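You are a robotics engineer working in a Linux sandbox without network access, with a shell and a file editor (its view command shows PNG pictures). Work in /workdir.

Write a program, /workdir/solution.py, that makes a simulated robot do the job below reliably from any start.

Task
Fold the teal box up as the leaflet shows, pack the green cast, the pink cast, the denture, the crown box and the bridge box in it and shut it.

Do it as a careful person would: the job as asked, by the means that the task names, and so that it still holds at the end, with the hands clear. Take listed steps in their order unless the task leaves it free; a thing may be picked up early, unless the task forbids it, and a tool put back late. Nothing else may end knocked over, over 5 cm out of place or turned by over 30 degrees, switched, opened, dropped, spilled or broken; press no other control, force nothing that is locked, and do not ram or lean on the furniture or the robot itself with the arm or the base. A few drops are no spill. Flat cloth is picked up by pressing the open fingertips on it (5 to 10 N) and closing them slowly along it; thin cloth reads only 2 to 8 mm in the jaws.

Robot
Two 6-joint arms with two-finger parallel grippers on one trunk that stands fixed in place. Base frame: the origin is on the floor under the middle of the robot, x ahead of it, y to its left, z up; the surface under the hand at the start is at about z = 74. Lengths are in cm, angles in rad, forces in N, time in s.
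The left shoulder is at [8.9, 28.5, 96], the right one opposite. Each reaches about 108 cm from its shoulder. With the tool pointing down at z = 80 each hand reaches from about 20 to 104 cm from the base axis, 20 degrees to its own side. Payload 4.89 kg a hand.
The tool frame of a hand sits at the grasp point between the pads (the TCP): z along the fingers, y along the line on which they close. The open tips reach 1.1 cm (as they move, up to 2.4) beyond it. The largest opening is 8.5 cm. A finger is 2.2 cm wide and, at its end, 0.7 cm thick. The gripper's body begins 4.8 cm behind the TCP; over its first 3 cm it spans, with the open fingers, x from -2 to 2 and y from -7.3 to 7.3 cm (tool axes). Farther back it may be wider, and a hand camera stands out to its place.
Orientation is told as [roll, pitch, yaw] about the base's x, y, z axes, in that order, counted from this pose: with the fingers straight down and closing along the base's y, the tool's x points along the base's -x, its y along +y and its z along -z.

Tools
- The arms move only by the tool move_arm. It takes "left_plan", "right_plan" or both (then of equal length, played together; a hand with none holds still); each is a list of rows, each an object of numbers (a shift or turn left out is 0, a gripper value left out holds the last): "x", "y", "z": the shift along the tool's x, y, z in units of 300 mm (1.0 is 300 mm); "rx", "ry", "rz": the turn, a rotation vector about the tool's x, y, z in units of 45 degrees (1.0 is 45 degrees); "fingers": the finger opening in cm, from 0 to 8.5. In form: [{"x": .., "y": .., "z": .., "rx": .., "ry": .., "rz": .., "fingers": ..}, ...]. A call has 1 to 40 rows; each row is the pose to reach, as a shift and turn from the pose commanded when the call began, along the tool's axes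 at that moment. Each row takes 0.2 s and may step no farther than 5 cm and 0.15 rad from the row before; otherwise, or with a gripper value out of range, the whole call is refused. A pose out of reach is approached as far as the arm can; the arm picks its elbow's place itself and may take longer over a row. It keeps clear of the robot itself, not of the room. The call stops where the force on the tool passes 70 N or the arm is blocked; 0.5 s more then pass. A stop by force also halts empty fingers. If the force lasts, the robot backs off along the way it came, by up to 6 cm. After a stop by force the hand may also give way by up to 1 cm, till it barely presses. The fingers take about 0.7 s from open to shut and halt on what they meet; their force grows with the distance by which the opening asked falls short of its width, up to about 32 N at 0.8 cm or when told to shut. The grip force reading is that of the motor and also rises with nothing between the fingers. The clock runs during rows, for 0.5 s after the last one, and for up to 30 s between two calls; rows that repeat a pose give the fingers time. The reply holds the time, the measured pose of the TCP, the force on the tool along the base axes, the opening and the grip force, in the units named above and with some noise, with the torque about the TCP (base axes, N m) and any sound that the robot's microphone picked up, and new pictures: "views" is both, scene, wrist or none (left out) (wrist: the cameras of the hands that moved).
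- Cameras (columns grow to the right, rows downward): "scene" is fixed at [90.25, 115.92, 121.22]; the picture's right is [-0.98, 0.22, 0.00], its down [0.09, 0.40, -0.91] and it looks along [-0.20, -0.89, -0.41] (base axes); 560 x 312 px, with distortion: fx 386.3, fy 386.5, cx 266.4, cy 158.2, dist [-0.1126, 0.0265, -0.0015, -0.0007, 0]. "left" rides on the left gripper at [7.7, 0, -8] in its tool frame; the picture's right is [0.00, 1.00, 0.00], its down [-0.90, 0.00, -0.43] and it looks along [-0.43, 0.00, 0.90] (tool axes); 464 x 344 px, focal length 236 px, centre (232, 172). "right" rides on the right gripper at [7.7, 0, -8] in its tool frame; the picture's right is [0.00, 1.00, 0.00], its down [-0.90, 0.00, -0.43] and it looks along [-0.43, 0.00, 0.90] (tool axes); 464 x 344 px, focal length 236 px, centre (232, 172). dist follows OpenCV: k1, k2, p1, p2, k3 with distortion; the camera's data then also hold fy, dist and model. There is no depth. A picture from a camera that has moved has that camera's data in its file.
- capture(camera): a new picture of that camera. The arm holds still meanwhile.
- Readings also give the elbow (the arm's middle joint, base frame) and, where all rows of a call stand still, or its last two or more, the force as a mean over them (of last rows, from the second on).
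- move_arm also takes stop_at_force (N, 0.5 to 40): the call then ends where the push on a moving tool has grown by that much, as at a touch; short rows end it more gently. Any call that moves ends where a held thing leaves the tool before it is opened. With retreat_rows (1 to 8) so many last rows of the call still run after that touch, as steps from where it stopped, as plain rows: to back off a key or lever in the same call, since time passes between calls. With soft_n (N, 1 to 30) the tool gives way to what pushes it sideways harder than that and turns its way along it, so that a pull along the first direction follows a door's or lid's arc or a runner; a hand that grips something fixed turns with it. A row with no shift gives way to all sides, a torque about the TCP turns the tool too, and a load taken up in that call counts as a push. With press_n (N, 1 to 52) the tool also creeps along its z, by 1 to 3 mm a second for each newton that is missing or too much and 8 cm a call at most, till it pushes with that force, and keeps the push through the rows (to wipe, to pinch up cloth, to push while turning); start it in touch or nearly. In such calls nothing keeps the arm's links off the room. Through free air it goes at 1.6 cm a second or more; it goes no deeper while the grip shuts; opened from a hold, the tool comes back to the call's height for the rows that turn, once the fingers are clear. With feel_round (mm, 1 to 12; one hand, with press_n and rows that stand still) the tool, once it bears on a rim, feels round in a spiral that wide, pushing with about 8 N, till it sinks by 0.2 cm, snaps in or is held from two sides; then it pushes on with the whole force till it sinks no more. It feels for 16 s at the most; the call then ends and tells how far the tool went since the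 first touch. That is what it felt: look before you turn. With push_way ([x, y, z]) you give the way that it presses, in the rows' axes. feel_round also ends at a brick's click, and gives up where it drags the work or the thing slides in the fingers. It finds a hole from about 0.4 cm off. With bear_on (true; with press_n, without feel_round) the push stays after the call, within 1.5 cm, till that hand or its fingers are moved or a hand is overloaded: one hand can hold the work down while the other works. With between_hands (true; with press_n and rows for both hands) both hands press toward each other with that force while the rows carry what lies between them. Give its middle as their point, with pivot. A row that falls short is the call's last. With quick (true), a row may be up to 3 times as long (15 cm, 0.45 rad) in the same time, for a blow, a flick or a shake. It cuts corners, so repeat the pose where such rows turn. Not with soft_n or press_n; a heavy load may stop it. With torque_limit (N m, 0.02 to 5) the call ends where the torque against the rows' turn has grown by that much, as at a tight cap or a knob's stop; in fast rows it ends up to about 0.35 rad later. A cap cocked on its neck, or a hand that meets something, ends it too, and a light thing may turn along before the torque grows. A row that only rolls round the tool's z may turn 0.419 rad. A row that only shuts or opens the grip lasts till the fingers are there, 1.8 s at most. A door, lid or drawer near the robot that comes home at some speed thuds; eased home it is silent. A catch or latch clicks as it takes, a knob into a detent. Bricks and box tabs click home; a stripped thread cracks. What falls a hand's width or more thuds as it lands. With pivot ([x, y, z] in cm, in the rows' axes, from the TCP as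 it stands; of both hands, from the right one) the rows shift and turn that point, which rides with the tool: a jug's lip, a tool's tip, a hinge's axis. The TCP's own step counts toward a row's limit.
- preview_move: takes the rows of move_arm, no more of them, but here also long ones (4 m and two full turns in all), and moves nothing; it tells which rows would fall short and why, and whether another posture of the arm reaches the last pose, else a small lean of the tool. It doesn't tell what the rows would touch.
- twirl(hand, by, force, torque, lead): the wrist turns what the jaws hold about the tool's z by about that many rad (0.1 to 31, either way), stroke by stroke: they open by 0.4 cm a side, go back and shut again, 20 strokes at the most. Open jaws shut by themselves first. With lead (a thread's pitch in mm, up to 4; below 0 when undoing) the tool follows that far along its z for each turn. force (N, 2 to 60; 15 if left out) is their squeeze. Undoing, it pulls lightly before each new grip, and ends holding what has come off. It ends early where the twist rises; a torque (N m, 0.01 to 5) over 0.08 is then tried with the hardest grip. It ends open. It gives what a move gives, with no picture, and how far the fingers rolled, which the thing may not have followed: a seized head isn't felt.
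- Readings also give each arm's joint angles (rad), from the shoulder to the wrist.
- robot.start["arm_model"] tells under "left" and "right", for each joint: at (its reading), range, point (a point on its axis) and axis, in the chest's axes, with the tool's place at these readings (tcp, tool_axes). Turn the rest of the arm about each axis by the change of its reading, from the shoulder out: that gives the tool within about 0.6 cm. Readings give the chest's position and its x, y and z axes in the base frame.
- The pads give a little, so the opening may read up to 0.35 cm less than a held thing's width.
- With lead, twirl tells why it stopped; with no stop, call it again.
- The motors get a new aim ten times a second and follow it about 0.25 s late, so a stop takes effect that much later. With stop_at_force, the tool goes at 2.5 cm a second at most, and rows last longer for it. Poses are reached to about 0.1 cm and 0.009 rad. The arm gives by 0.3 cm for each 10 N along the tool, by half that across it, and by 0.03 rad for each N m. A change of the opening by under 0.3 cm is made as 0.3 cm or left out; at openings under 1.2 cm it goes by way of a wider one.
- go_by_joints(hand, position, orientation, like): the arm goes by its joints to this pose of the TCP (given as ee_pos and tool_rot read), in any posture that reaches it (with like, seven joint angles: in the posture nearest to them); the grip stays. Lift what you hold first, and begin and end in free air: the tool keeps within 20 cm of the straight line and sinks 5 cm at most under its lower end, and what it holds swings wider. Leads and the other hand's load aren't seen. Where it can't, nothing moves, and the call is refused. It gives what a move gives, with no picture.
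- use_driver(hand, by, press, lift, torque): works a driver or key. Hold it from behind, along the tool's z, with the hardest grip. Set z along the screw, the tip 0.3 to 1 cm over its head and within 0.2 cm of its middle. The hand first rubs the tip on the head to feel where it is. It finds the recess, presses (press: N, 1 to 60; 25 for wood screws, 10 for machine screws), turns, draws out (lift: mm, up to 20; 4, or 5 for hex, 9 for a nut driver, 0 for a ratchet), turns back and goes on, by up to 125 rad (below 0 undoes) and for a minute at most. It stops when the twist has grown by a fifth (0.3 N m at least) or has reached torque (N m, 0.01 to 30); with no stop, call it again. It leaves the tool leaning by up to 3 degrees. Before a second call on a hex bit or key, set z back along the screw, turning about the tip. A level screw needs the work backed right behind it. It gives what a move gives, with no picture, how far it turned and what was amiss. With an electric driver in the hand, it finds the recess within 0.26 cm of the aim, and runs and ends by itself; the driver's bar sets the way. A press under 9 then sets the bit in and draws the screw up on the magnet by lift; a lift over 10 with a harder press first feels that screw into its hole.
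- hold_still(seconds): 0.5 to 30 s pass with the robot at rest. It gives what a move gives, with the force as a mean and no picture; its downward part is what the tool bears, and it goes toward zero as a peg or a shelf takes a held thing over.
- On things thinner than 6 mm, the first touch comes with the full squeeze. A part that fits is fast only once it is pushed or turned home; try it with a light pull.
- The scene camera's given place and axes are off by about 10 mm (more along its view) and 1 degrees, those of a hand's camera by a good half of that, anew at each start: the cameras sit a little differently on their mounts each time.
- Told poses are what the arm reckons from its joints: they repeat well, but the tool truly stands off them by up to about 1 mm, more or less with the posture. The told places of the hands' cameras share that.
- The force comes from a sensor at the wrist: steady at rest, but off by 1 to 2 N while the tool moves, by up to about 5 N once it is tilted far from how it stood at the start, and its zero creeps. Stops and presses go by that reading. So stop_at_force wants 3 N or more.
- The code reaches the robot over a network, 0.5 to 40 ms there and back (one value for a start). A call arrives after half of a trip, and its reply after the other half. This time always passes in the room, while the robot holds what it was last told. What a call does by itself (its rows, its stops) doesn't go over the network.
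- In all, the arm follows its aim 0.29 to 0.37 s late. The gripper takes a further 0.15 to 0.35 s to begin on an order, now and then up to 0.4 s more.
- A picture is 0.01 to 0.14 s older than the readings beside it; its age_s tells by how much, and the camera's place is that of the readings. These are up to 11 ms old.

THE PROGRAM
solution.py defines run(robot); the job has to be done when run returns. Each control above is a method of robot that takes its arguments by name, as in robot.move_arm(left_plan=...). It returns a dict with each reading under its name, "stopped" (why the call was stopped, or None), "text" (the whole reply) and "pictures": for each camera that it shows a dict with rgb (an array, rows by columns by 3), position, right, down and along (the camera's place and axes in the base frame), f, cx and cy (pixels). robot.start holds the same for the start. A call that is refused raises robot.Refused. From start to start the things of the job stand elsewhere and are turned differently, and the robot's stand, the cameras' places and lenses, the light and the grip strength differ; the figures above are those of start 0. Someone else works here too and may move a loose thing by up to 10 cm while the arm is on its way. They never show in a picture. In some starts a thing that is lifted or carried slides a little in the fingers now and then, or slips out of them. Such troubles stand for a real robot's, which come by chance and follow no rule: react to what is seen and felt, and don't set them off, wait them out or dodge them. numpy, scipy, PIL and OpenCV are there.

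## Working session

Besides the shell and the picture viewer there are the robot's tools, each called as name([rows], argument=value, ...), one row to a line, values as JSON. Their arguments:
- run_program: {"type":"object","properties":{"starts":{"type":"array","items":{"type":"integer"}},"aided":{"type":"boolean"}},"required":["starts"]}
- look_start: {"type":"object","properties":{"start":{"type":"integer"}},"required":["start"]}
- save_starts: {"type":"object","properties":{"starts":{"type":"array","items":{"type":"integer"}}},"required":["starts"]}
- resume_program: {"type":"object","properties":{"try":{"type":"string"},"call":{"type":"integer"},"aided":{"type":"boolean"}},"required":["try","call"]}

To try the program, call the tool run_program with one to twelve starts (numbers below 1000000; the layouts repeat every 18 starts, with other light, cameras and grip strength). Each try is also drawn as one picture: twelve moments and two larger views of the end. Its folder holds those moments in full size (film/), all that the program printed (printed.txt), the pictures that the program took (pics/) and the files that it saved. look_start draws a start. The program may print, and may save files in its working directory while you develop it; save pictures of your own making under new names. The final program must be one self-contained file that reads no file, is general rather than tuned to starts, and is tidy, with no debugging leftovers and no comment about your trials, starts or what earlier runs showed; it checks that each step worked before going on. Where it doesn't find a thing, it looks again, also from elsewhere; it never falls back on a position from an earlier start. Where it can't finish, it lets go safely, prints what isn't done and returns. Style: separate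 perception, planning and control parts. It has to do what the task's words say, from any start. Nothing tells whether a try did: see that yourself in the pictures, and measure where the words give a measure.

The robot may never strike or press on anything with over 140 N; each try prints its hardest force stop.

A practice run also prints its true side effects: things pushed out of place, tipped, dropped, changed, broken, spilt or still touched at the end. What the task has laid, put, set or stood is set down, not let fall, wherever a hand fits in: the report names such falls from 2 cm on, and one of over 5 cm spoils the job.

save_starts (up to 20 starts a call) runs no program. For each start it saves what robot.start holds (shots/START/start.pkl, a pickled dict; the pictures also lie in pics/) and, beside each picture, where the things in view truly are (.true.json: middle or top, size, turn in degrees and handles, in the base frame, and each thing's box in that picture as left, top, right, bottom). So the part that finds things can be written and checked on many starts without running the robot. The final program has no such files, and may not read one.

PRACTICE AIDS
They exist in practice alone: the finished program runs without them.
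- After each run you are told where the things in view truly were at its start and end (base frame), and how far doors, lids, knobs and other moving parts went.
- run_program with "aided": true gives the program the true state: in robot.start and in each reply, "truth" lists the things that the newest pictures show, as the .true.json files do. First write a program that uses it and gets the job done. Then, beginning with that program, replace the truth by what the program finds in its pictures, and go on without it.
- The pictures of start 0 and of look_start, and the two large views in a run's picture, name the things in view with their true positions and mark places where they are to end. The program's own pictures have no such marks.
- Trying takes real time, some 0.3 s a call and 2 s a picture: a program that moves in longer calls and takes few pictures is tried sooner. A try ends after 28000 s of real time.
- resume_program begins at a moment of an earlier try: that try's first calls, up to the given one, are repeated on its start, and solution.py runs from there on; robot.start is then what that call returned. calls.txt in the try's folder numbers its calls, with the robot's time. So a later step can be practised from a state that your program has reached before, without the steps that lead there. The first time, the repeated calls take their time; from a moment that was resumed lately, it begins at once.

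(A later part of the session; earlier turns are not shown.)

```bash
cd /workdir; cat dev/src/f_job.py
```

```text
# ======================================================================================
# The job
# ======================================================================================

class Carrier:
    """Takes the things from place to place."""

    HOVER = 11.0

    def __init__(self, hands, lookout):
        self.hands, self.lookout = hands, lookout

    def park(self, name, route):
        """Sets a thing down clear of the box's route."""
        def plan(thing):
            return plan_parking(thing, route, self.lookout.bench, self.lookout.others(name))

        for _ in range(5):
            if self.bring(name, plan):
                return
        raise Failure(f"the {name} could not be set aside")

    def pack(self, name):
        """Sets a thing in its place in the box; each new attempt allows it to be farther off."""
        def plan(thing):
            return plan_packing(thing, self.lookout.box, self.lookout.others(name))

        for allowed in (0.45, 0.55, 0.65, 0.8, 1.0, 1.3, 2.0, 3.0):
            if plan(self.lookout.things[name]) is None:
                self.park(name, [self.lookout.box])
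            arrived = self.bring(name, plan, prop=0.7 if allowed < 1.0 else 2.7)
            if arrived and misplacement(self.lookout.things[name], self.lookout.box) < allowed:
                return
        raise Failure(f"the {name} could not be packed")

    def bring(self, name, plan, prop=0.7):
        """Takes a thing and sets it down as planned; tells whether that worked.

        A thing that touches down higher than prop, or whose box has gone, is taken back.
        """
        lookout = self.lookout
        transfer = self.approach(name, plan)
        if transfer is None:
            return False
        hand, goal = transfer.hand, lookout.things[name].moved(transfer.leave @ inverse(transfer.take))
        carried = self.take(transfer) and self.carry(name, transfer)
        box_gone = carried and is_inside(goal, lookout.box) and not lookout.has_box_stayed(lookout.view(hand))
        arrived = carried and not box_gone and self.set_down(transfer) < prop and self.is_loaded(hand)
        if not arrived and self.is_loaded(hand):
            self.carry(name, replace(transfer, take=self.hands.aim[hand], leave=transfer.take))
            self.set_down(replace(transfer, leave=transfer.take))
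        self.let_go(transfer)
        if arrived:
            lookout.things[name] = goal
        if box_gone:
            lookout.find_box_again()
        elif arrived and is_inside(goal, lookout.box):
            lookout.look_into_box(hand)
        else:
            self.look_for(name, hand)
        return arrived

    def look_for(self, name, hand):
        if not self.lookout.spot(name, [self.lookout.view(hand)]):
            self.lookout.search(name)

    def approach(self, name, plan):
        """Gets a hand over a thing and sees from there that it is still in its place."""
        hands, looked_from = self.hands, None
        for _ in range(6):
            transfer = plan(self.lookout.things[name])
            if transfer is None:
                return None
            hand, (hover, _) = transfer.hand, backed_off((transfer.take, None), self.HOVER)
            if looked_from == hand and is_near(hands.aim[hand], hover):
                return transfer
            self.lookout.give_room(hand)
            hands.travel(hand, hover, WIDE_OPEN)
            self.look_for(name, hand)
            looked_from = hand
        return None

    def is_loaded(self, hand):
        return self.hands.gap[hand] == 0 and self.hands.opening(hand) > 1.5

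    def take(self, transfer):
        hands, hand = self.hands, transfer.hand
        around = (transfer.take, min(transfer.width + transfer.play, WIDE_OPEN))
        hands.move(hand, [backed_off(around, 8)] * 2 + [backed_off(around, 5.5)] * 2)
        if not hands.creep({hand: [around]}):
            return False
        hands.set_gap(hand, 0.0)
        if abs(hands.opening(hand) - transfer.width) < transfer.tolerance:
            return True
        hands.set_gap(hand, around[1])
        return False

    def carry(self, name, transfer):
        """Tells whether the thing got to above its goal."""
        lookout, hands, hand = self.lookout, self.hands, transfer.hand
        way = plan_carry(transfer, lookout.bench, list_obstacles(lookout.box, lookout.bench, lookout.others(name)))
        if not hands.follow({hand: way}, CARRYING, carrying=True):
            hands.wait(1)
        return is_near(hands.where(hand), way[-1][0]) and self.is_loaded(hand)

    def set_down(self, transfer):
        """Lowers the hand till its load touches; tells how far above the planned height that was."""
        hands, hand = self.hands, transfer.hand
        here = hands.aim[hand]
        lowest = transfer.leave if is_near(at_level(here, transfer.leave), transfer.leave) else here
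        hands.creep({hand: [(shifted(at_level(lowest, transfer.leave), -0.3 * Z), None)]}, 3.5)
        hands.aim[hand] = hands.where(hand)
        return (hands.where(hand) - transfer.leave)[2, 3]

    def let_go(self, transfer):
        hands, hand = self.hands, transfer.hand
        hands.set_gap(hand, min(max(hands.opening(hand), transfer.width) + 0.8, WIDE_OPEN))
        here = (hands.aim[hand], None)
        hands.move(hand, [backed_off(here, 7), (backed_off(here, self.HOVER)[0], WIDE_OPEN)] + [(None, None)] * 2)


class Slider:
    """Slides the flat blank over the table under pressing fingertips."""

    HOVER = 26.0

    def __init__(self, hands, lookout):
        self.hands, self.lookout = hands, lookout

    def slide(self, goal, slack):
        """Brings the blank to a place, stage by stage, to within some cm and twice as many degrees."""
        for _ in range(10):
            blank = self.lookout.box
            to_turn = abs(wrap(goal.yaw - blank.yaw))
            if np.hypot(goal.x - blank.x, goal.y - blank.y) < slack and to_turn < 2 * slack:
                return
            self.stage(blank, blank_between(blank, goal, 1 / np.ceil(max(to_turn, 1) / 50)))
        raise Failure("the blank could not be slid to the work place")

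    def stage(self, blank, goal):
        hands, lookout = self.hands, self.lookout
        points = plan_press_points(blank, goal)

        def ways(box, *heights):
            return {hand: placed(box.frame, [above(point, z) for z in heights]) for hand, point in points.items()}

        if len(points) == 1:
            lookout.give_room(*points)
        hands.move_both({hand: plan_travel(hand, hands.aim[hand], *way[0])
                         for hand, way in ways(blank, self.HOVER).items()})
        lookout.follow_blank(points, blank)
        if not is_near(lookout.box.frame, blank.frame):
            return
        blank = lookout.box
        hands.move_both(ways(blank, 4))
        if hands.creep(ways(blank, 0.3)):
            boxes = plan_drag(blank, goal, points)
            hands.drag({hand: [ways(box, -0.2)[hand][0] for box in boxes[:1] * 5 + boxes + boxes[-1:]]
                        for hand in points}, 14)
            blank = boxes[-1]
        hands.move_both(ways(blank, 1), SLOW)
        hands.move_both(ways(blank, self.HOVER))
        lookout.follow_blank(points, blank)


class Folder:
    """Folds the box and shuts it; ways are given in the box frame."""

    def __init__(self, hands, lookout):
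        self.hands, self.lookout = hands, lookout

    def angle(self, name):
        return self.lookout.box.angles.get(name, 0.0)

    def expect(self, angles):
        self.lookout.box = self.lookout.box.folded(angles)

    def at_box(self, ways):
        return {hand: placed(self.lookout.box.frame, way) for hand, way in ways.items()}

    def move(self, **ways):
        self.hands.move_both(self.at_box(ways))

    def work(self, step=SLOW, **ways):
        self.hands.move_both(self.at_box(ways), step, free=False)

    def withdraw(self, first):
        """Both hands rise from the box, one after the other, and go to where they see it."""
        for hand in (first, OTHER[first]):
            self.hands.lift(hand, 3)
        self.hands.move_both({hand: [(shifted(aim, excess(TABLE + 15, aim[2, 3]) * Z), None)]
                              + self.at_box({hand: [plan_standby(hand)]})[hand] + [(None, None)]
                              for hand, aim in self.hands.aim.items()})

    def until(self, done, action, hand, ranges, task):
        """Repeats an action of a hand until a look at the box shows that it has worked."""
        for attempt in range(3):
            try:
                action(attempt)
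            except Failure as trouble:
                print(f"Trouble while trying to {task}: {trouble}.")
                self.hands.release()
            self.withdraw(hand)
            self.lookout.look_at_box(ranges)
            if done():
                return
        raise Failure(f"could not {task}")

    def come_down(self, hand, start, holding, newtons):
        """One hand comes to the start of its way while the other one holds the box down."""
        holder = OTHER[hand]
        self.move(**{hand: [above(start, 13)]})
        self.move(**{hand: [above(start, 6.5)], holder: [above(holding, 13), above(holding, 6.5)]})
        if not self.hands.creep(self.at_box({hand: [above(start, 0.3)], holder: [above(holding, 0.3)]}), 10):
            raise Failure("something is under the fingers")
        self.hands.press(holder, newtons, bear_on=True)

    def scoop(self, hand, edge, holding):
        """Feels for a flat panel's edge and gets the fingers under it."""
        self.come_down(hand, plan_bite(edge, -0.7), holding, 30)
        self.work(**{hand: [plan_bite(edge, -0.5)] * 3})
        unloaded, outward = self.hands.force(hand), self.lookout.box.frame[:3, :3] @ vec(*edge.outward, 0)
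        for bite in steps(0.2, 1.2, 0.25):
            self.work(**{hand: [plan_bite(edge, bite)] * 3})
            push = (self.hands.force(hand) - unloaded) @ outward
            if push > 1.5:
                bite += (6 - push) / 20
                break
        self.work(**{hand: plan_scoop(edge, bite)})

    # ---- The steps of the leaflet ----

    def fold(self):
        self.lookout.go_to_standby()
        self.lookout.calibrate([self.lookout.view(hand) for hand in SIDE])
        for hand in ("right", "left"):
            self.fold_side(hand)
        for hand in ("right", "left"):
            self.fold_ear(hand, "front")
        self.raise_front()
        self.roll_front()
        for hand in ("right", "left"):
            self.fold_ear(hand, "back")
        self.fold_wings()
        self.fold_flap()

    def fold_side(self, hand):
        """The side is laid almost flat on the floor, so that it springs back to upright."""
        name, holding = f"{hand} side", plan_hold(OTHER[hand], -SIDE[hand] * 4, 0, 12)

        def action(attempt):
            first = 20 if self.angle(name) < 28 else self.angle(name) - 20
            way = plan_side(hand, first, 160 + 5 * attempt)
            if self.angle(name) < 28:
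                self.scoop(hand, side_edge(hand), holding)
            else:
                self.come_down(hand, beside(way[0], SIDE[hand] * 2, 0, 0), holding, 30)
            self.work(FAST, **{hand: way})
            self.hands.wait(6)
            self.work(FAST, **{hand: plan_side(hand, 152, 72)})
            self.expect({f"{hand} {end} ear": -35 for end in ("front", "back")})

        self.until(lambda: self.angle(name) > 84, action, hand, {name: (0, 108)}, f"fold the {name}")

    def fold_ear(self, hand, end):
        name = f"{hand} {end} ear"
        holding = plan_hold(OTHER[hand], -SIDE[hand] * 4, 2.5 if end == "front" else -0.5, 10, gap=6)

        def action(_):
            way = plan_ear(hand, end, -60, 150)
            self.come_down(hand, way[0], holding, 15)
            self.work(**{hand: way})
            self.hands.wait(5)
            self.work(FAST, **{hand: plan_ear(hand, end, 140, 60)})

        self.until(lambda: self.angle(name) > 45, action, hand,
                   {f"{hand} side": (66, 102), name: (-42, 90)}, f"fold the {name}")
        self.expect({name: 86})

    def raise_front(self):
        def action(_):
            self.scoop("right", FRONT_EDGE, FRONT_HOLD)
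            self.work(right=plan_front(16, 99))
            self.hands.wait(2)
            way = plan_front(94, 45, 8)
            self.work(right=way + [beside(way[-1], 0, -3, 0)])

        self.until(lambda: self.angle("front wall") > 25, action, "right",
                   {"front wall": (0, 90), "inner wall": (0, 24)}, "raise the front wall")

    def roll_front(self):
        """Rolls the inner wall over the ears and locks it."""
        def action(_):
            way = plan_roll(45, 140)
            start = beside(way[0], 0, -3, 0)
            self.come_down("right", start, FRONT_HOLD, 30)
            self.work(right=[start] + way)
            way = plan_roll(145, 250)
            for index in range(0, len(way), 2):
                self.work(right=way[index:index + 2])
                if np.linalg.norm(self.hands.force("right")) > 30:
                    raise Failure("the inner wall is jammed")
            self.lock_front()
            self.expect({"wall top": 92, "inner wall": 88, **{name: 90 for name in self.lookout.box.angles
                                                              if name.endswith(("side", "ear"))}})

        self.until(lambda: abs(self.angle("front wall") - 90) < 8 and self.hands.clicks > 0, action, "right",
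                   {"front wall": (30, 96)}, "lock the front wall")

    def lock_front(self):
        """Squeezes the double wall at its foot and presses on its top till the tabs click home."""
        top = on_wall_top(0)
        over = (above(top, 1.7)[0], 3.0)
        for _ in range(3):
            self.work(FAST, right=[astride_front(3.0, 1.7)] + [astride_front(3.0, 0.65)] * 2)
            self.work(FAST, right=[astride_front(1.9, 0.6)] * 4 + [astride_front(0.0, 0.6)] * 12)
            self.hands.set_gap("right", 3.0)
            self.move(right=[over] + [above(top, 1.7)] * 4 + [above(top, 0.4)])
            for newtons in (8, 15, 28):
                self.hands.press("right", newtons)
            self.hands.wait(2)
            if self.hands.clicks:
                return
            self.move(right=[above(top, 1.7)] + [over] * 4 + [astride_front(3.0, 6.5)])

    def fold_wings(self):
        """The left hand raises the lid by its left wing and holds it while the right wing is folded."""
        holding = plan_hold("right", 3.5, -0.5, 18, gap=6)

        def twist(hand, top):
            self.work(**{hand: [pinch_wing(hand, angle) for angle in (*steps(0, top, 6), *[top] * 6)]})
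            self.work(FAST, **{hand: [pinch_wing(hand, angle) for angle in steps(top, 50, 10)]})

        def action(_):
            self.scoop("left", WING_EDGE, holding)
            self.work(left=plan_raise_lid(8, 92))
            self.work(left=[pinch_wing("left", 0, 4.6)] * 2 + [pinch_wing("left", 0)] * 6)
            twist("left", 120)
            self.hands.lift("right", 4)
            astride = pinch_wing("right", 0, 4.0)
            self.move(right=[above(holding, 8), (beside(holding, 10, -2, 18)[0], 4.0),
                             beside(backed_off(astride, 7), 3, 0, 0), backed_off(astride, 6), astride])
            self.hands.set_gap("right", 0.0)
            twist("right", 112)
            astride = pinch_wing("right", 50, 3.0)
            self.work(FAST, right=[astride] * 4 + [backed_off(astride, 8), plan_standby("right")])
            leaning = [{"back wall": angle, "lid": 2} for angle in steps(80, 52, 7)]
            astride = pinch_wing("left", 50, 3.0, leaning[-1])
            self.work(left=[pinch_wing("left", 50, 0.0, lid) for lid in leaning] + [astride] * 4)
            self.work(FAST, left=[backed_off(astride, 7)])
            self.expect({"left wing": 52, "right wing": 52})

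        self.until(lambda: min(map(self.angle, ("back wall", "left wing", "right wing"))) > 30, action, "left",
                   {"back wall": (0, 72), "left wing": (0, 84), "right wing": (0, 84)}, "fold the lid's wings")

    def fold_flap(self):
        holding = plan_hold("right", 3.5, -0.5, 25, gap=6)

        def action(_):
            lid = {name: self.angle(name) for name in ("back wall", "lid")}
            astride = pinch_flap({**lid, "flap": self.angle("flap")}, 6.0)
            self.move(left=[beside(astride, -14, -1, 5), beside(astride, -8, 0, 0)],
                      right=[above(holding, 13), above(holding, 6.5)])
            self.work(right=[above(holding, 0.3)])
            self.hands.press("right", 25, bear_on=True)
            self.work(left=[astride])
            self.hands.set_gap("left", 0.0)
            way = plan_flap(lid, self.angle("flap"), 108)
            self.work(left=way + way[-1:] * 6)
            way = plan_flap(lid, 100, 50)
            astride = (way[-1][0], 3.0)
            self.work(FAST, left=way + [astride] * 4 + [backed_off(astride, 8)])

        self.until(lambda: self.angle("flap") > 30, action, "left",
                   {"back wall": (24, 72), "flap": (0, 84)}, "fold the lid's flap")

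    # ---- Shutting ----

    def shut(self):
        self.lookout.find_box_again()

        def action(_):
            self.sweep_lid()
            self.tuck_wings()
            self.tuck_flap()
            self.expect({name: 88 for name in ("back wall", *SHUT)})

        self.until(lambda: all(self.angle(name) > least for name, least in SHUT.items()), action, "right",
                   {name: (0, 90) for name in SHUT}, "shut the lid")

    def sweep_lid(self):
        """The left hand brings the lid over, and the right one takes hold of its right wing."""
        holding = on_wall_top(2, 32)
        way = plan_sweep(self.angle("back wall") + self.angle("lid") - 8, 128)
        self.move(left=[beside(way[0], -18, 1, 12), beside(way[0], -10, 3, 4), beside(way[0], 0, 3, 1)],
                  right=[above(holding, 8), above(holding, 2)])
        self.work(right=[above(holding, 0.3)])
        self.hands.press("right", 12, bear_on=True)
        self.work(2.5, left=way)
        self.hands.wait(3)
        self.work(left=plan_sweep(122, 113))
        self.hands.lift("right", 3)
        hook = cup_wing("right", 20, 35)
        self.move(right=[beside(holding, 10, -3, 6), beside(hook, 9, -2, 1), beside(hook, 4, 1, 0), hook,
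                         cup_wing("right", 25, 35)])

    def tuck_wings(self):
        """Both hands squeeze the wings in and lower the lid till they are between the sides."""
        behind, hook = plan_sweep(113, 113)[0], cup_wing("left", 21, 35)
        self.move(left=[beside(behind, 0, 2, 1), beside(behind, -6, 4, 4), beside(hook, -5, 3, 3),
                        beside(hook, -3, 1, 0), hook, cup_wing("left", 25, 35)])
        self.work(GENTLE, **{hand: [cup_wing(hand, 25, fold) for fold in np.repeat(steps(45, 110, 10), 2)]
                             for hand in SIDE})
        self.work(**{hand: [cup_wing(hand, lid, 110) for lid in steps(25, 68, 3)] for hand in SIDE})

    def tuck_flap(self):
        """The left hand backs the box while the right one squeezes the flap in and presses the lid home."""
        loose, back = cup_wing("left", 68, 70), cup_back(68)
        self.work(FAST, left=[loose] * 3 + [backed_off(loose, 6)])
        self.move(left=[beside(backed_off(back, 6), -3, 0, 4), backed_off(back, 3)])
        self.work(GENTLE, left=[back])
        loose, hook = cup_wing("right", 68, 70), cup_flap(60, 38)
        self.work(FAST, right=[loose] * 3 + [backed_off(loose, 6)])
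        self.move(right=[beside(backed_off(hook, 6), 3, 0, 2), backed_off(hook, 3), hook])
        self.work(GENTLE, right=[cup_flap(65, fold) for fold in np.repeat(steps(50, 118, 10), 2)])
        self.work(GENTLE, right=[cup_flap(lid, 118) for lid in steps(65, 78, 2)])
        self.work(right=[cup_flap(78, fold) for fold in steps(100, 0, 20)])
        self.work(GENTLE, right=[cup_flap(lid, 0) for lid in (83, 87, 90, 90, 90)])
        self.move(left=[backed_off(back, 6), beside(backed_off(back, 6), -10, 0, 10)])
        self.hands.wait(3)


class Job:
    """The steps of the job in their order."""

    def __init__(self, robot):
        self.hands = Hands(robot)
        self.lookout = Lookout(self.hands)
        self.carrier = Carrier(self.hands, self.lookout)
        self.folder = Folder(self.hands, self.lookout)

    def make_room(self):
        """Brings the blank to where both hands reach it, and the things to its right."""
        lookout, slider = self.lookout, Slider(self.hands, self.lookout)
        lookout.survey()
        goal = choose_work_place(lookout.bench)
        route = plan_blank_route(lookout.box, goal, lookout.bench)
        self.set_aside(route, lambda thing: is_in_the_way(thing, route))
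        for place, slack in zip(route[1:], (4.0, 4.0, 1.5)):
            slider.slide(place, slack)
        self.set_aside([goal], lambda thing: is_in_the_way(thing, [goal]) or not is_at_hand(thing, goal))

    def set_aside(self, route, misplaced):
        for _ in range(3 * len(KINDS)):
            things = [thing for thing in self.lookout.things.values() if misplaced(thing)]
            if not things:
                return
            nearest = min(things, key=lambda thing: min(stretch(hand, thing.place) for hand in SIDE))
            self.carrier.park(nearest.name, route)
        raise Failure("there is no room to fold the box")

    def unpacked(self):
        things, box = self.lookout.things, self.lookout.box
        return [name for name in KINDS if name not in things or not is_inside(things[name], box)]

    def pack(self):
        for _ in range(2 * len(KINDS)):
            if not self.unpacked():
                return
            self.carrier.pack(self.unpacked()[0])
        raise Failure("the things do not stay in the box")

    def stop_safely(self):
        """Sets down what a hand still carries and takes the hands away."""
        for hand in SIDE:
            if self.carrier.is_loaded(hand):
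                self.hands.creep({hand: [(shifted(self.hands.aim[hand], -25 * Z), None)]}, 3.5)
        self.hands.release()
        for hand in SIDE:
            aim = self.hands.aim[hand]
            self.hands.follow({hand: [(shifted(aim, excess(TRAVEL_HEIGHT, aim[2, 3]) * Z), None)]}, SLOW)
```

```bash
cd /workdir; cat dev/src/b_perception.py
```

```text
# ======================================================================================
# Perception
# ======================================================================================

MOUNT_PLAY = vec(0.5, 0.5, 1.2, 0.6, 0.6, 0.6)


class View:
    """A picture from a hand's camera."""

    def __init__(self, hand, picture, tool, gap, mounts):
        self.hand, self.mounts = hand, mounts
        self.rgb = np.asarray(picture["rgb"], np.float32)
        self.focal, self.centre = picture["f"], vec(picture["cx"], picture["cy"]) - 0.5
        self.told = pose(picture["position"], np.column_stack([picture[k] for k in ("right", "down", "along")]))
        red, green, blue = self.rgb.transpose(2, 0, 1)
        self.cyan = np.minimum(green, blue + 0.15 * green) - red
        self.teal = (self.cyan > 0.3 * np.maximum(green, blue) + 3) & (green > 0.7 * blue)
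        self.clear = ~self.cover(self._finger_shapes(tool, gap), np.zeros(6))

    @cached_property
    def tint(self):
        """Each pixel's colour against the table's white, as a complex number: its angle is the hue."""
        smooth = cv2.GaussianBlur(self.rgb, (0, 0), 0.8)
        red, green, blue = np.log(smooth + 8).transpose(2, 0, 1)
        tint, light = (red - green) + 1j * (green - blue), smooth.max(axis=2)
        white = tint[self.clear & ~self.teal & (light < 250) & (light > 0.7 * np.percentile(light, 90))]
        if len(white) > 1500:
            tint -= np.median(white.real) + 1j * np.median(white.imag)
        return np.where(smooth.min(axis=2) < 240, tint, 0)

    @staticmethod
    def _finger_shapes(tool, gap):
        sections = ((0.6, 1.7, -0.5, 1.3), (-0.8, 1.7, -0.5, 1.9), (-3.6, 1.7, -0.5, 2.0),
                    (-4.2, 2.5, -0.7, 3.6), (-6.5, 2.5, -1.5, 3.6))
        rings = [[(x * half, s * (gap / 2 + y), tip_reach(gap) + z) for x in (-1, 1) for y in (inner, outer)]
                 for s in (-1, 1) for z, half, inner, outer in sections]
        return [apply(tool, rings[k] + rings[k + 1]) for k in range(len(rings) - 1) if (k + 1) % len(sections)]

    def camera(self, mount=None):
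        mount = self.mounts[self.hand] if mount is None else mount
        return self.told @ pose(mount[:3], rotation_of(np.radians(mount[3:])))

    def project(self, points, mount=None):
        local = apply(inverse(self.camera(mount)), points)
        return self.centre + self.focal * local[..., :2] / np.maximum(local[..., 2:], 0.5)

    def trace(self, pixels, height):
        """Where the rays through these pixels reach a height."""
        camera = self.camera()
        flat = (np.asarray(pixels, float) - self.centre) / self.focal
        rays = flat @ camera[:3, :2].T + camera[:3, 2]
        return camera[:3, 3] + rays * (height - camera[2, 3]) / np.minimum(rays[..., 2:], -0.05)

    def cover(self, shapes, mount=None):
        """The pixels that convex shapes, given by their corners, take up."""
        mask = np.zeros(self.rgb.shape[:2], np.uint8)
        for corners in shapes:
            outline = cv2.convexHull(np.round(8 * self.project(corners, mount)).astype(np.int32))
            cv2.fillConvexPoly(mask, outline, 1, shift=3)
        return mask > 0

    def read(self, image, pixels):
        """An image's values at pixels; NaN outside the picture and on the fingers."""
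        image = np.where(self.clear, image, np.nan).astype(np.float32)
        return map_coordinates(image, np.moveaxis(pixels[..., ::-1], -1, 0), order=1, cval=np.nan)


# ---- Fitting outlines ----

def outline_samples(corners, spacing):
    """Points along a closed outline of 2-D corners, and the outward normals there."""
    corners = np.asarray(corners, float)
    sense = np.sign(cv2.contourArea(corners.astype(np.float32), oriented=True))
    points, normals = [], []
    for a, b in zip(corners, np.roll(corners, -1, axis=0)):
        count = int(np.linalg.norm(b - a) / spacing + 0.5)
        points += [a + (b - a) * (k + 0.5) / count for k in range(count)]
        normals += [sense * unit((b - a)[::-1] * (1, -1))] * count
    return np.array(points), np.array(normals)


def find_steps(view, image, pixels, normals, reach, least):
    """How far along its normal from each pixel an image's values fall off; NaN where they don't."""
    offsets = np.arange(-reach - 2, reach + 2.1, 0.5)
    profiles = view.read(image, pixels[:, None] + offsets[:, None] * normals[:, None])
    falls = np.nan_to_num(profiles[:, :-8] - profiles[:, 8:]) * (1 - 0.3 * np.abs(offsets[4:-4]) / reach)
    around = falls.argmax(axis=1)[:, None] + np.arange(9)
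    step = np.take_along_axis(profiles, around, axis=1)
    inner, outer = step[:, :2].max(axis=1), step[:, -2:].min(axis=1)
    shares = np.clip((step - outer[:, None]) / np.maximum(inner - outer, 1e-6)[:, None], 0, 1)
    places = offsets[around[:, 0]] + 0.5 * shares.sum(axis=1) - 0.25
    return np.where((inner - outer > least) & (outer < 0.5 * inner), places, np.nan)


# ---- The box ----

GOOD_MATCH, POOR_MATCH = 0.12, 0.25
PANEL_SAMPLES = {name: outline_samples(panel.outline, 0.7) for name, panel in PANELS.items()}


def box_shapes(box, heights=(0.0, CARD)):
    poses = panel_poses(box.angles)
    return [apply(box.frame @ poses[name], np.vstack([at_height(panel.outline, z) for z in heights]))
            for name, panel in PANELS.items()]


@dataclass
class Edges:
    """Points on the box's outline in one view, and where the picture shows them."""
    view: View
    points: dict
    normals: np.ndarray
    seen: np.ndarray

    def misfit(self, box, mount=None):
        poses = panel_poses(box.angles)
        points = np.vstack([apply(poses[name], part) for name, part in self.points.items()])
        return np.sum((self.view.project(apply(box.frame, points), mount) - self.seen) * self.normals, axis=1)


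def find_box_edges(view, box, reach):
    """Looks for the box's outline within some pixels of where it is expected."""
    poses, hidden = panel_poses(box.angles), view.cover(box_shapes(box))
    points, normals, seen = {}, [], []
    for name, (flat, outward) in PANEL_SAMPLES.items():
        placed = box.frame @ poses[name]
        face = CARD if apply(inverse(placed), view.camera()[:3, 3])[2] > CARD / 2 else 0.0
        local = at_height(flat, face)
        pixels = view.project(apply(placed, local))
        along = view.project(apply(placed, at_height(flat + 0.1 * outward[:, ::-1] * (-1, 1), face))) - pixels
        beyond = view.project(apply(placed, at_height(flat + 0.1 * outward, face))) - pixels
        normal = along[:, ::-1] * (1, -1) / np.maximum(np.linalg.norm(along, axis=1, keepdims=True), 1e-9)
        spread = np.sum(normal * beyond, axis=1)
        normal *= np.sign(spread)[:, None]
        free = view.read(hidden, pixels[:, None] + vec(3, 5)[:, None] * normal[:, None]).max(axis=1) == 0
        places = find_steps(view, np.maximum(view.cyan, 0), pixels, normal, reach, 10)
        keep = free & (np.abs(spread) > 0.05) & np.isfinite(places)
        points[name] = local[keep]
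        normals.append(normal[keep])
        seen.append((pixels + places[:, None] * normal)[keep])
    return Edges(view, points, np.vstack(normals), np.vstack(seen))


def search_box(views, guess, reach, turn_reach):
    """The best of a grid of places round a guess, judged by teal inside the outline and none outside."""
    shifts, turns = steps(-reach, reach, 1.0 + reach / 12), steps(-turn_reach, turn_reach, 5)
    grid = np.stack(np.meshgrid(shifts, shifts, [0.0]), axis=-1).reshape(-1, 1, 3)
    scores = np.zeros((len(turns), len(grid)))
    for view in views:
        teal = cv2.blur(np.where(view.clear, 2.0 * view.teal - 1, 0).astype(np.float32), (5, 5))
        inside, outside = outline_probes(view, guess)
        for row, change in enumerate(turns):
            frame = replace(guess, yaw=guess.yaw + change).frame
            for points, sign in ((inside, 1), (outside, -1)):
                u, v = np.moveaxis(view.project(apply(frame, points) + grid).astype(np.float32), -1, 0)
                scores[row] += sign * cv2.remap(teal, u, v, cv2.INTER_NEAREST).sum(axis=1)
    row, column = np.unravel_index(scores.argmax(), scores.shape)
    return replace(guess, x=guess.x + grid[column, 0, 0], y=guess.y + grid[column, 0, 1], yaw=guess.yaw + turns[row])


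def outline_probes(view, box):
    """Points in the box frame that lie just inside and just outside its outline, seen from a view."""
    eye, cell = apply(inverse(box.frame), view.camera()[:3, 3]), 0.5
    shadow = np.zeros((240, 240), np.uint8)
    for shape in box_shapes(box, (CARD,)):
        rays = apply(inverse(box.frame), shape) - eye
        cast = eye[:2] - rays[:, :2] * eye[2] / np.minimum(rays[:, 2:], -1.0)
        cv2.fillPoly(shadow, [np.round(cast / cell + 120).astype(np.int32)], 1)
    depth = cell * (distance_transform_edt(shadow) - distance_transform_edt(1 - shadow))
    rings = [np.argwhere(np.abs(depth - level) < 0.3)[:, ::-1] for level in (1.5, -1.5)]
    return [at_height((ring[np.linspace(0, len(ring) - 1, 120).astype(int)] - 120) * cell, 0.0) for ring in rings]


def fit_box(views, guess, free=()):
    """Fits the box's place and the angles of some creases; also tells how well the outline agrees."""
    def state(values):
        return Box(*values[:3], {**guess.angles, **dict(zip(free, values[3:]))})

    first = values = vec(guess.x, guess.y, guess.yaw, *(guess.angles.get(name, 0.0) for name in free))
    for reach in (12, 8, 5, 3, 3):
        edges = [find_box_edges(view, state(values), reach) for view in views]
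        values = least_squares(
            lambda v: np.concatenate([e.misfit(state(v)) for e in edges] + [0.02 * (v - first)]),
            values, bounds=(first - 10, first + 10), loss="cauchy", f_scale=reach / 5, max_nfev=8).x
    return state(values)


def search_angle(views, box, name, angles):
    """The box with one crease at the angle at which its outline covers the teal pixels best."""
    def agreement(angle):
        shapes = box_shapes(box.folded({name: angle}))
        return sum((2.0 * view.teal[view.cover(shapes) & view.clear] - 1).sum() for view in views)

    return box.folded({name: max(angles, key=agreement)})


def mismatch(views, box):
    """The share of the box's outline that the views don't bear out."""
    wrong = []
    for view in views:
        inside, outside = (view.read(view.teal, view.project(apply(box.frame, points)))
                           for points in outline_probes(view, box))
        wrong += [1 - inside, outside]
    wrong = np.concatenate(wrong)
    return np.nansum(wrong) / max(np.isfinite(wrong).sum(), 1)


def locate_box(views, guess, ranges):
    """The box near a guess, or where it has been pushed to; the creases named may have any angle in their ranges."""
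    def refined(box):
        for name, (least, most) in [*ranges.items()] * 2:
            box = search_angle(views, box, name, steps(least, most, 6))
        return fit_box(views, search_box(views, box, 2, 5), tuple(ranges))

    boxes = [refined(guess)]
    if mismatch(views, boxes[0]) > GOOD_MATCH:
        boxes += [refined(search_box(views, box, 12, 30)) for box in (guess, boxes[0])]
    return min(boxes, key=lambda box: mismatch(views, box))


def calibrate(mounts, sightings):
    """Fits how the cameras sit on their mounts to views of the blank: a list of (box, views)."""
    hands = list(SIDE)
    values = np.concatenate([mounts[hand] for hand in hands] + [(b.x, b.y, b.yaw) for b, _ in sightings])

    def boxes(v):
        return [Box(*row) for row in v[12:].reshape(-1, 3)]

    def misfit(v):
        return np.concatenate([e.misfit(boxes(v)[k], v[6 * hands.index(e.view.hand):][:6]) for k, e in edges]
                              + [v[:12] / np.tile(MOUNT_PLAY, 2)])

    for reach in (12, 8, 4, 3, 3):
        edges = [(k, find_box_edges(view, box, reach))
                 for k, (box, (_, views)) in enumerate(zip(boxes(values), sightings)) for view in views]
        values = least_squares(misfit, values, loss="soft_l1", f_scale=reach / 5, max_nfev=8).x
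        mounts.update(zip(hands, values[:12].reshape(2, 6)))
    return boxes(values)


def find_blank(views):
    """The flat blank: the largest teal patch on the table."""
    cells = table_cells(1.0)
    votes = np.array([view.read(view.teal, view.project(cells)) for view in views])
    patch = np.nansum(votes, axis=0) > np.maximum(0.6 * np.isfinite(votes).sum(axis=0), 1)
    labels, count = label(patch)
    areas = np.bincount(labels[patch], minlength=1)
    if areas.max() < 500:
        return None
    x, y, _ = cells[labels == areas.argmax()].mean(axis=0)
    return search_box(views, Box(x, y, 0.0), 12, 180)


def table_cells(size):
    """A grid over the part of the table's plane that matters."""
    x, y = np.meshgrid(np.arange(10, 135, size), np.arange(-65, 90, size), indexing="ij")
    return np.dstack([x, y, np.full_like(x, TABLE)])


# ---- The table and the leaflet ----

@dataclass(frozen=True)
class Bench:
    """The table's top and the leaflet's footprint (None if there is none), as outlines in the base frame."""
    top: np.ndarray
    leaflet: np.ndarray

    def from_leaflet(self, points):
        return np.full(points.shape[:-1], np.inf) if self.leaflet is None else clearance(self.leaflet, points)


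def table_votes(views, cells, near):
    """For each cell: 1 where the views show the table's colour there, -1 where they don't."""
    votes = []
    for view in views:
        pixels = view.project(cells)
        light = view.read(view.rgb.max(axis=2), pixels)
        sample = light[near & np.isfinite(light) & (view.read(view.teal, pixels) == 0)]
        if len(sample) > 100:
            votes.append(np.clip(8 * (light / np.percentile(sample, 80) - 0.74), -1, 1)
                         * (1 - view.read(view.teal, pixels)))
    return np.nansum(votes, axis=0) / np.maximum(np.isfinite(votes).sum(axis=0), 1)


def find_table(views, blank):
    """The rectangle that takes in the most of the table's colour."""
    cells = table_cells(0.5)
    middle = apply(blank.frame, (0, 7, 0))
    votes = table_votes(views, cells, np.linalg.norm(cells - middle, axis=2) < 45).ravel()
    best = (-np.inf, None)
    for direction in steps(0, 89, 1):
        axes = turn(Z, direction)[:2, :2]
        index = np.round((cells - middle)[..., :2].reshape(-1, 2) @ axes + 150).astype(int).clip(0, 299)
        sums = np.bincount(index @ (300, 1), votes, 300 * 300).reshape(300, 300)
        bounds = np.array([(135, 165), (135, 165)])
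        for axis in (0, 1, 0, 1):
            running = np.cumsum(np.take(sums, range(*bounds[1 - axis]), axis=1 - axis).sum(axis=1 - axis))
            bounds[axis] = running[:150].argmin() + 1, 150 + running[150:].argmax() + 1
        (a, b), (c, d) = bounds
        corners = middle[:2] + (np.array([(a, c), (b, c), (b, d), (a, d)]) - 150.5) @ axes.T
        best = max(best, (sums[a:b, c:d].sum(), corners), key=lambda pair: pair[0])
    return hull(best[1])


def find_leaflet(views, blank):
    """The outline under the leaflet, from its lowest row of teal pictures; None if none is seen."""
    points = np.concatenate([table_cells(1.0).reshape(-1, 3) + height * Z for height in steps(3, 7, 0.5)])
    hits, sightings = np.zeros(len(points)), np.zeros(len(points))
    for view in views:
        on_blank = binary_dilation(view.cover(box_shapes(blank)), iterations=3)
        seen = view.read(np.where(on_blank, np.nan, view.teal), view.project(points))
        hits, sightings = hits + (seen > 0.5), sightings + np.isfinite(seen)
    row = points[(hits >= 4) & (hits >= 0.8 * sightings), :2]
    if len(row) < 20:
        return None
    near = row
    for width in (10, 5, 3):
        middle = near.mean(axis=0)
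        along, back = np.linalg.svd(near - middle, full_matrices=False)[2]
        near = row[np.abs((row - middle) @ back) < width]
    back *= np.sign((middle - (blank.x, blank.y)) @ back)
    first, last = np.percentile((near - middle) @ along, (1, 99)) + (-5.5, 5.5)
    return hull(middle + np.array([(first, -3.5), (last, -3.5), (last, 16), (first, 16)]) @ (along, back))


# ---- The things to pack ----

COMPASS = np.array([heading(direction)[:2] for direction in range(0, 360, 10)])


@dataclass(frozen=True)
class Blob:
    """A coloured patch, traced down to a level: how far it reaches in each direction (NaN: hidden)."""
    eye: np.ndarray
    middle: np.ndarray
    extent: np.ndarray


def with_teeth(view, patch, level, hidden):
    """A patch together with the small white parts that stand out along its rim."""
    middle = view.trace(np.argwhere(patch).mean(axis=0)[::-1], level)
    per_cm = view.focal / np.linalg.norm(view.camera()[:3, 3] - middle)
    distance = cv2.distanceTransform((~patch).astype(np.uint8), cv2.DIST_L2, 3) / per_cm
    light = cv2.GaussianBlur(view.rgb[..., 0], (0, 0), 0.8)
    around = cv2.morphologyEx(light, cv2.MORPH_OPEN, np.ones((int(1.1 * per_cm) | 1,) * 2, np.uint8))
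    ground = np.percentile(light[(distance > 1.0) & (distance < 1.8)], 75)
    return patch | ((distance < 1.0) & (light > 1.03 * ground) & (light > 1.1 * around) & ~hidden)


def find_blobs(view, hue, level, others=()):
    """The patches of a hue that have about the size of the things, leaving out known other things."""
    hidden = ~view.clear | view.cover([thing.corners for thing in others])
    coloured = (np.abs(view.tint) > 0.11) & (np.abs(wrap(np.angle(view.tint, deg=True) - hue)) < 24) & ~hidden
    coloured = cv2.morphologyEx(coloured.astype(np.uint8), cv2.MORPH_CLOSE, np.ones((3, 3), np.uint8))
    doubtful = binary_dilation(hidden, iterations=3, border_value=1)

    def outlines(mask):
        contours = cv2.findContours(mask, cv2.RETR_EXTERNAL, cv2.CHAIN_APPROX_NONE)[0]
        return [cv2.convexHull(contour) for contour in contours
                if len(contour) > 30 and 2.5 < np.ptp(view.trace(contour[:, 0], level), axis=0).max() < 13]

    joined, blobs = np.zeros_like(coloured), []
    for outline in outlines(coloured):
        cv2.fillConvexPoly(joined, outline, 1)
    for outline in outlines(joined):
        patch = cv2.fillConvexPoly(np.zeros_like(coloured), outline, 1) > 0
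        if abs(wrap(np.angle(view.tint[patch & ~view.teal & ~hidden].sum(), deg=True) - hue)) > 19:
            continue
        pixels = np.argwhere(with_teeth(view, patch, level, doubtful) if hue == RED else patch)[:, ::-1]
        points = view.trace(pixels, level)[:, :2]
        reach = points @ COMPASS.T
        column, row = pixels[reach.argmax(axis=0)].T
        extent = reach.max(axis=0)
        if (extent + np.roll(extent, len(COMPASS) // 2)).min() > 2 and doubtful[row, column].mean() < 0.45:
            blobs.append(Blob(view.camera()[:3, 3], (points.min(axis=0) + points.max(axis=0)) / 2,
                              np.where(doubtful[row, column], np.nan, extent)))
    return blobs


def fit_thing(name, blobs, level):
    """The place and turn at which a thing's outline agrees best with its blobs."""
    kind, yaws = KINDS[name], np.arange(0, KINDS[name].symmetry, 1.5)
    turned = (kind.corners[:, :2] @ (1, 1j)) * np.exp(1j * np.radians(yaws))[:, None]
    turned = np.dstack([turned.real, turned.imag])
    seen = np.concatenate([blob.extent for blob in blobs])
    known = np.isfinite(seen)
    terms = np.tile(np.column_stack([COMPASS, np.ones(len(COMPASS))]), (len(blobs), 1))[known]
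    places = np.tile(blobs[0].middle, (len(yaws), 1))
    for _ in range(3):
        expected = []
        for blob in blobs:
            scale = (blob.eye[2] - level) / (blob.eye[2] - level - kind.corners[:, 2:])
            cast = blob.eye[:2] + (places[:, None] + turned - blob.eye[:2]) * scale
            expected.append((cast @ COMPASS.T).max(axis=1))
        gaps = (seen - np.hstack(expected))[:, known]
        change = gaps @ np.linalg.pinv(terms).T
        places += change[:, :2]
    misfits = np.hypot((gaps - change @ terms.T).std(axis=1), 0.4 * change[:, 2])
    best = misfits.argmin()
    return Thing(name, *places[best], level, yaws[best], misfits[best])


def find_things(views, name, level=TABLE, others=()):
    """All sightings of a thing, the most convincing first."""
    hue = KINDS[name].hue
    blobs = [blob for view in views for blob in find_blobs(view, hue, level, others)]
    sightings, groups = [(fit_thing(name, [blob], level), blob) for blob in blobs], []
    for thing, blob in sorted(sightings, key=lambda pair: pair[0].misfit):
        group = next((g for first, g in groups if np.linalg.norm(first.place - thing.place) < 2.5), None)
        if group is None:
            groups.append((thing, [blob]))
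        elif thing.misfit < 0.3:
            group.append(blob)
    rivals = [other for other, kind in KINDS.items() if kind.hue == hue]
    best = [min((fit_thing(rival, group, level) for rival in rivals), key=lambda t: t.misfit) for _, group in groups]
    return sorted((thing for thing in best if thing.name == name), key=lambda thing: thing.misfit)
```

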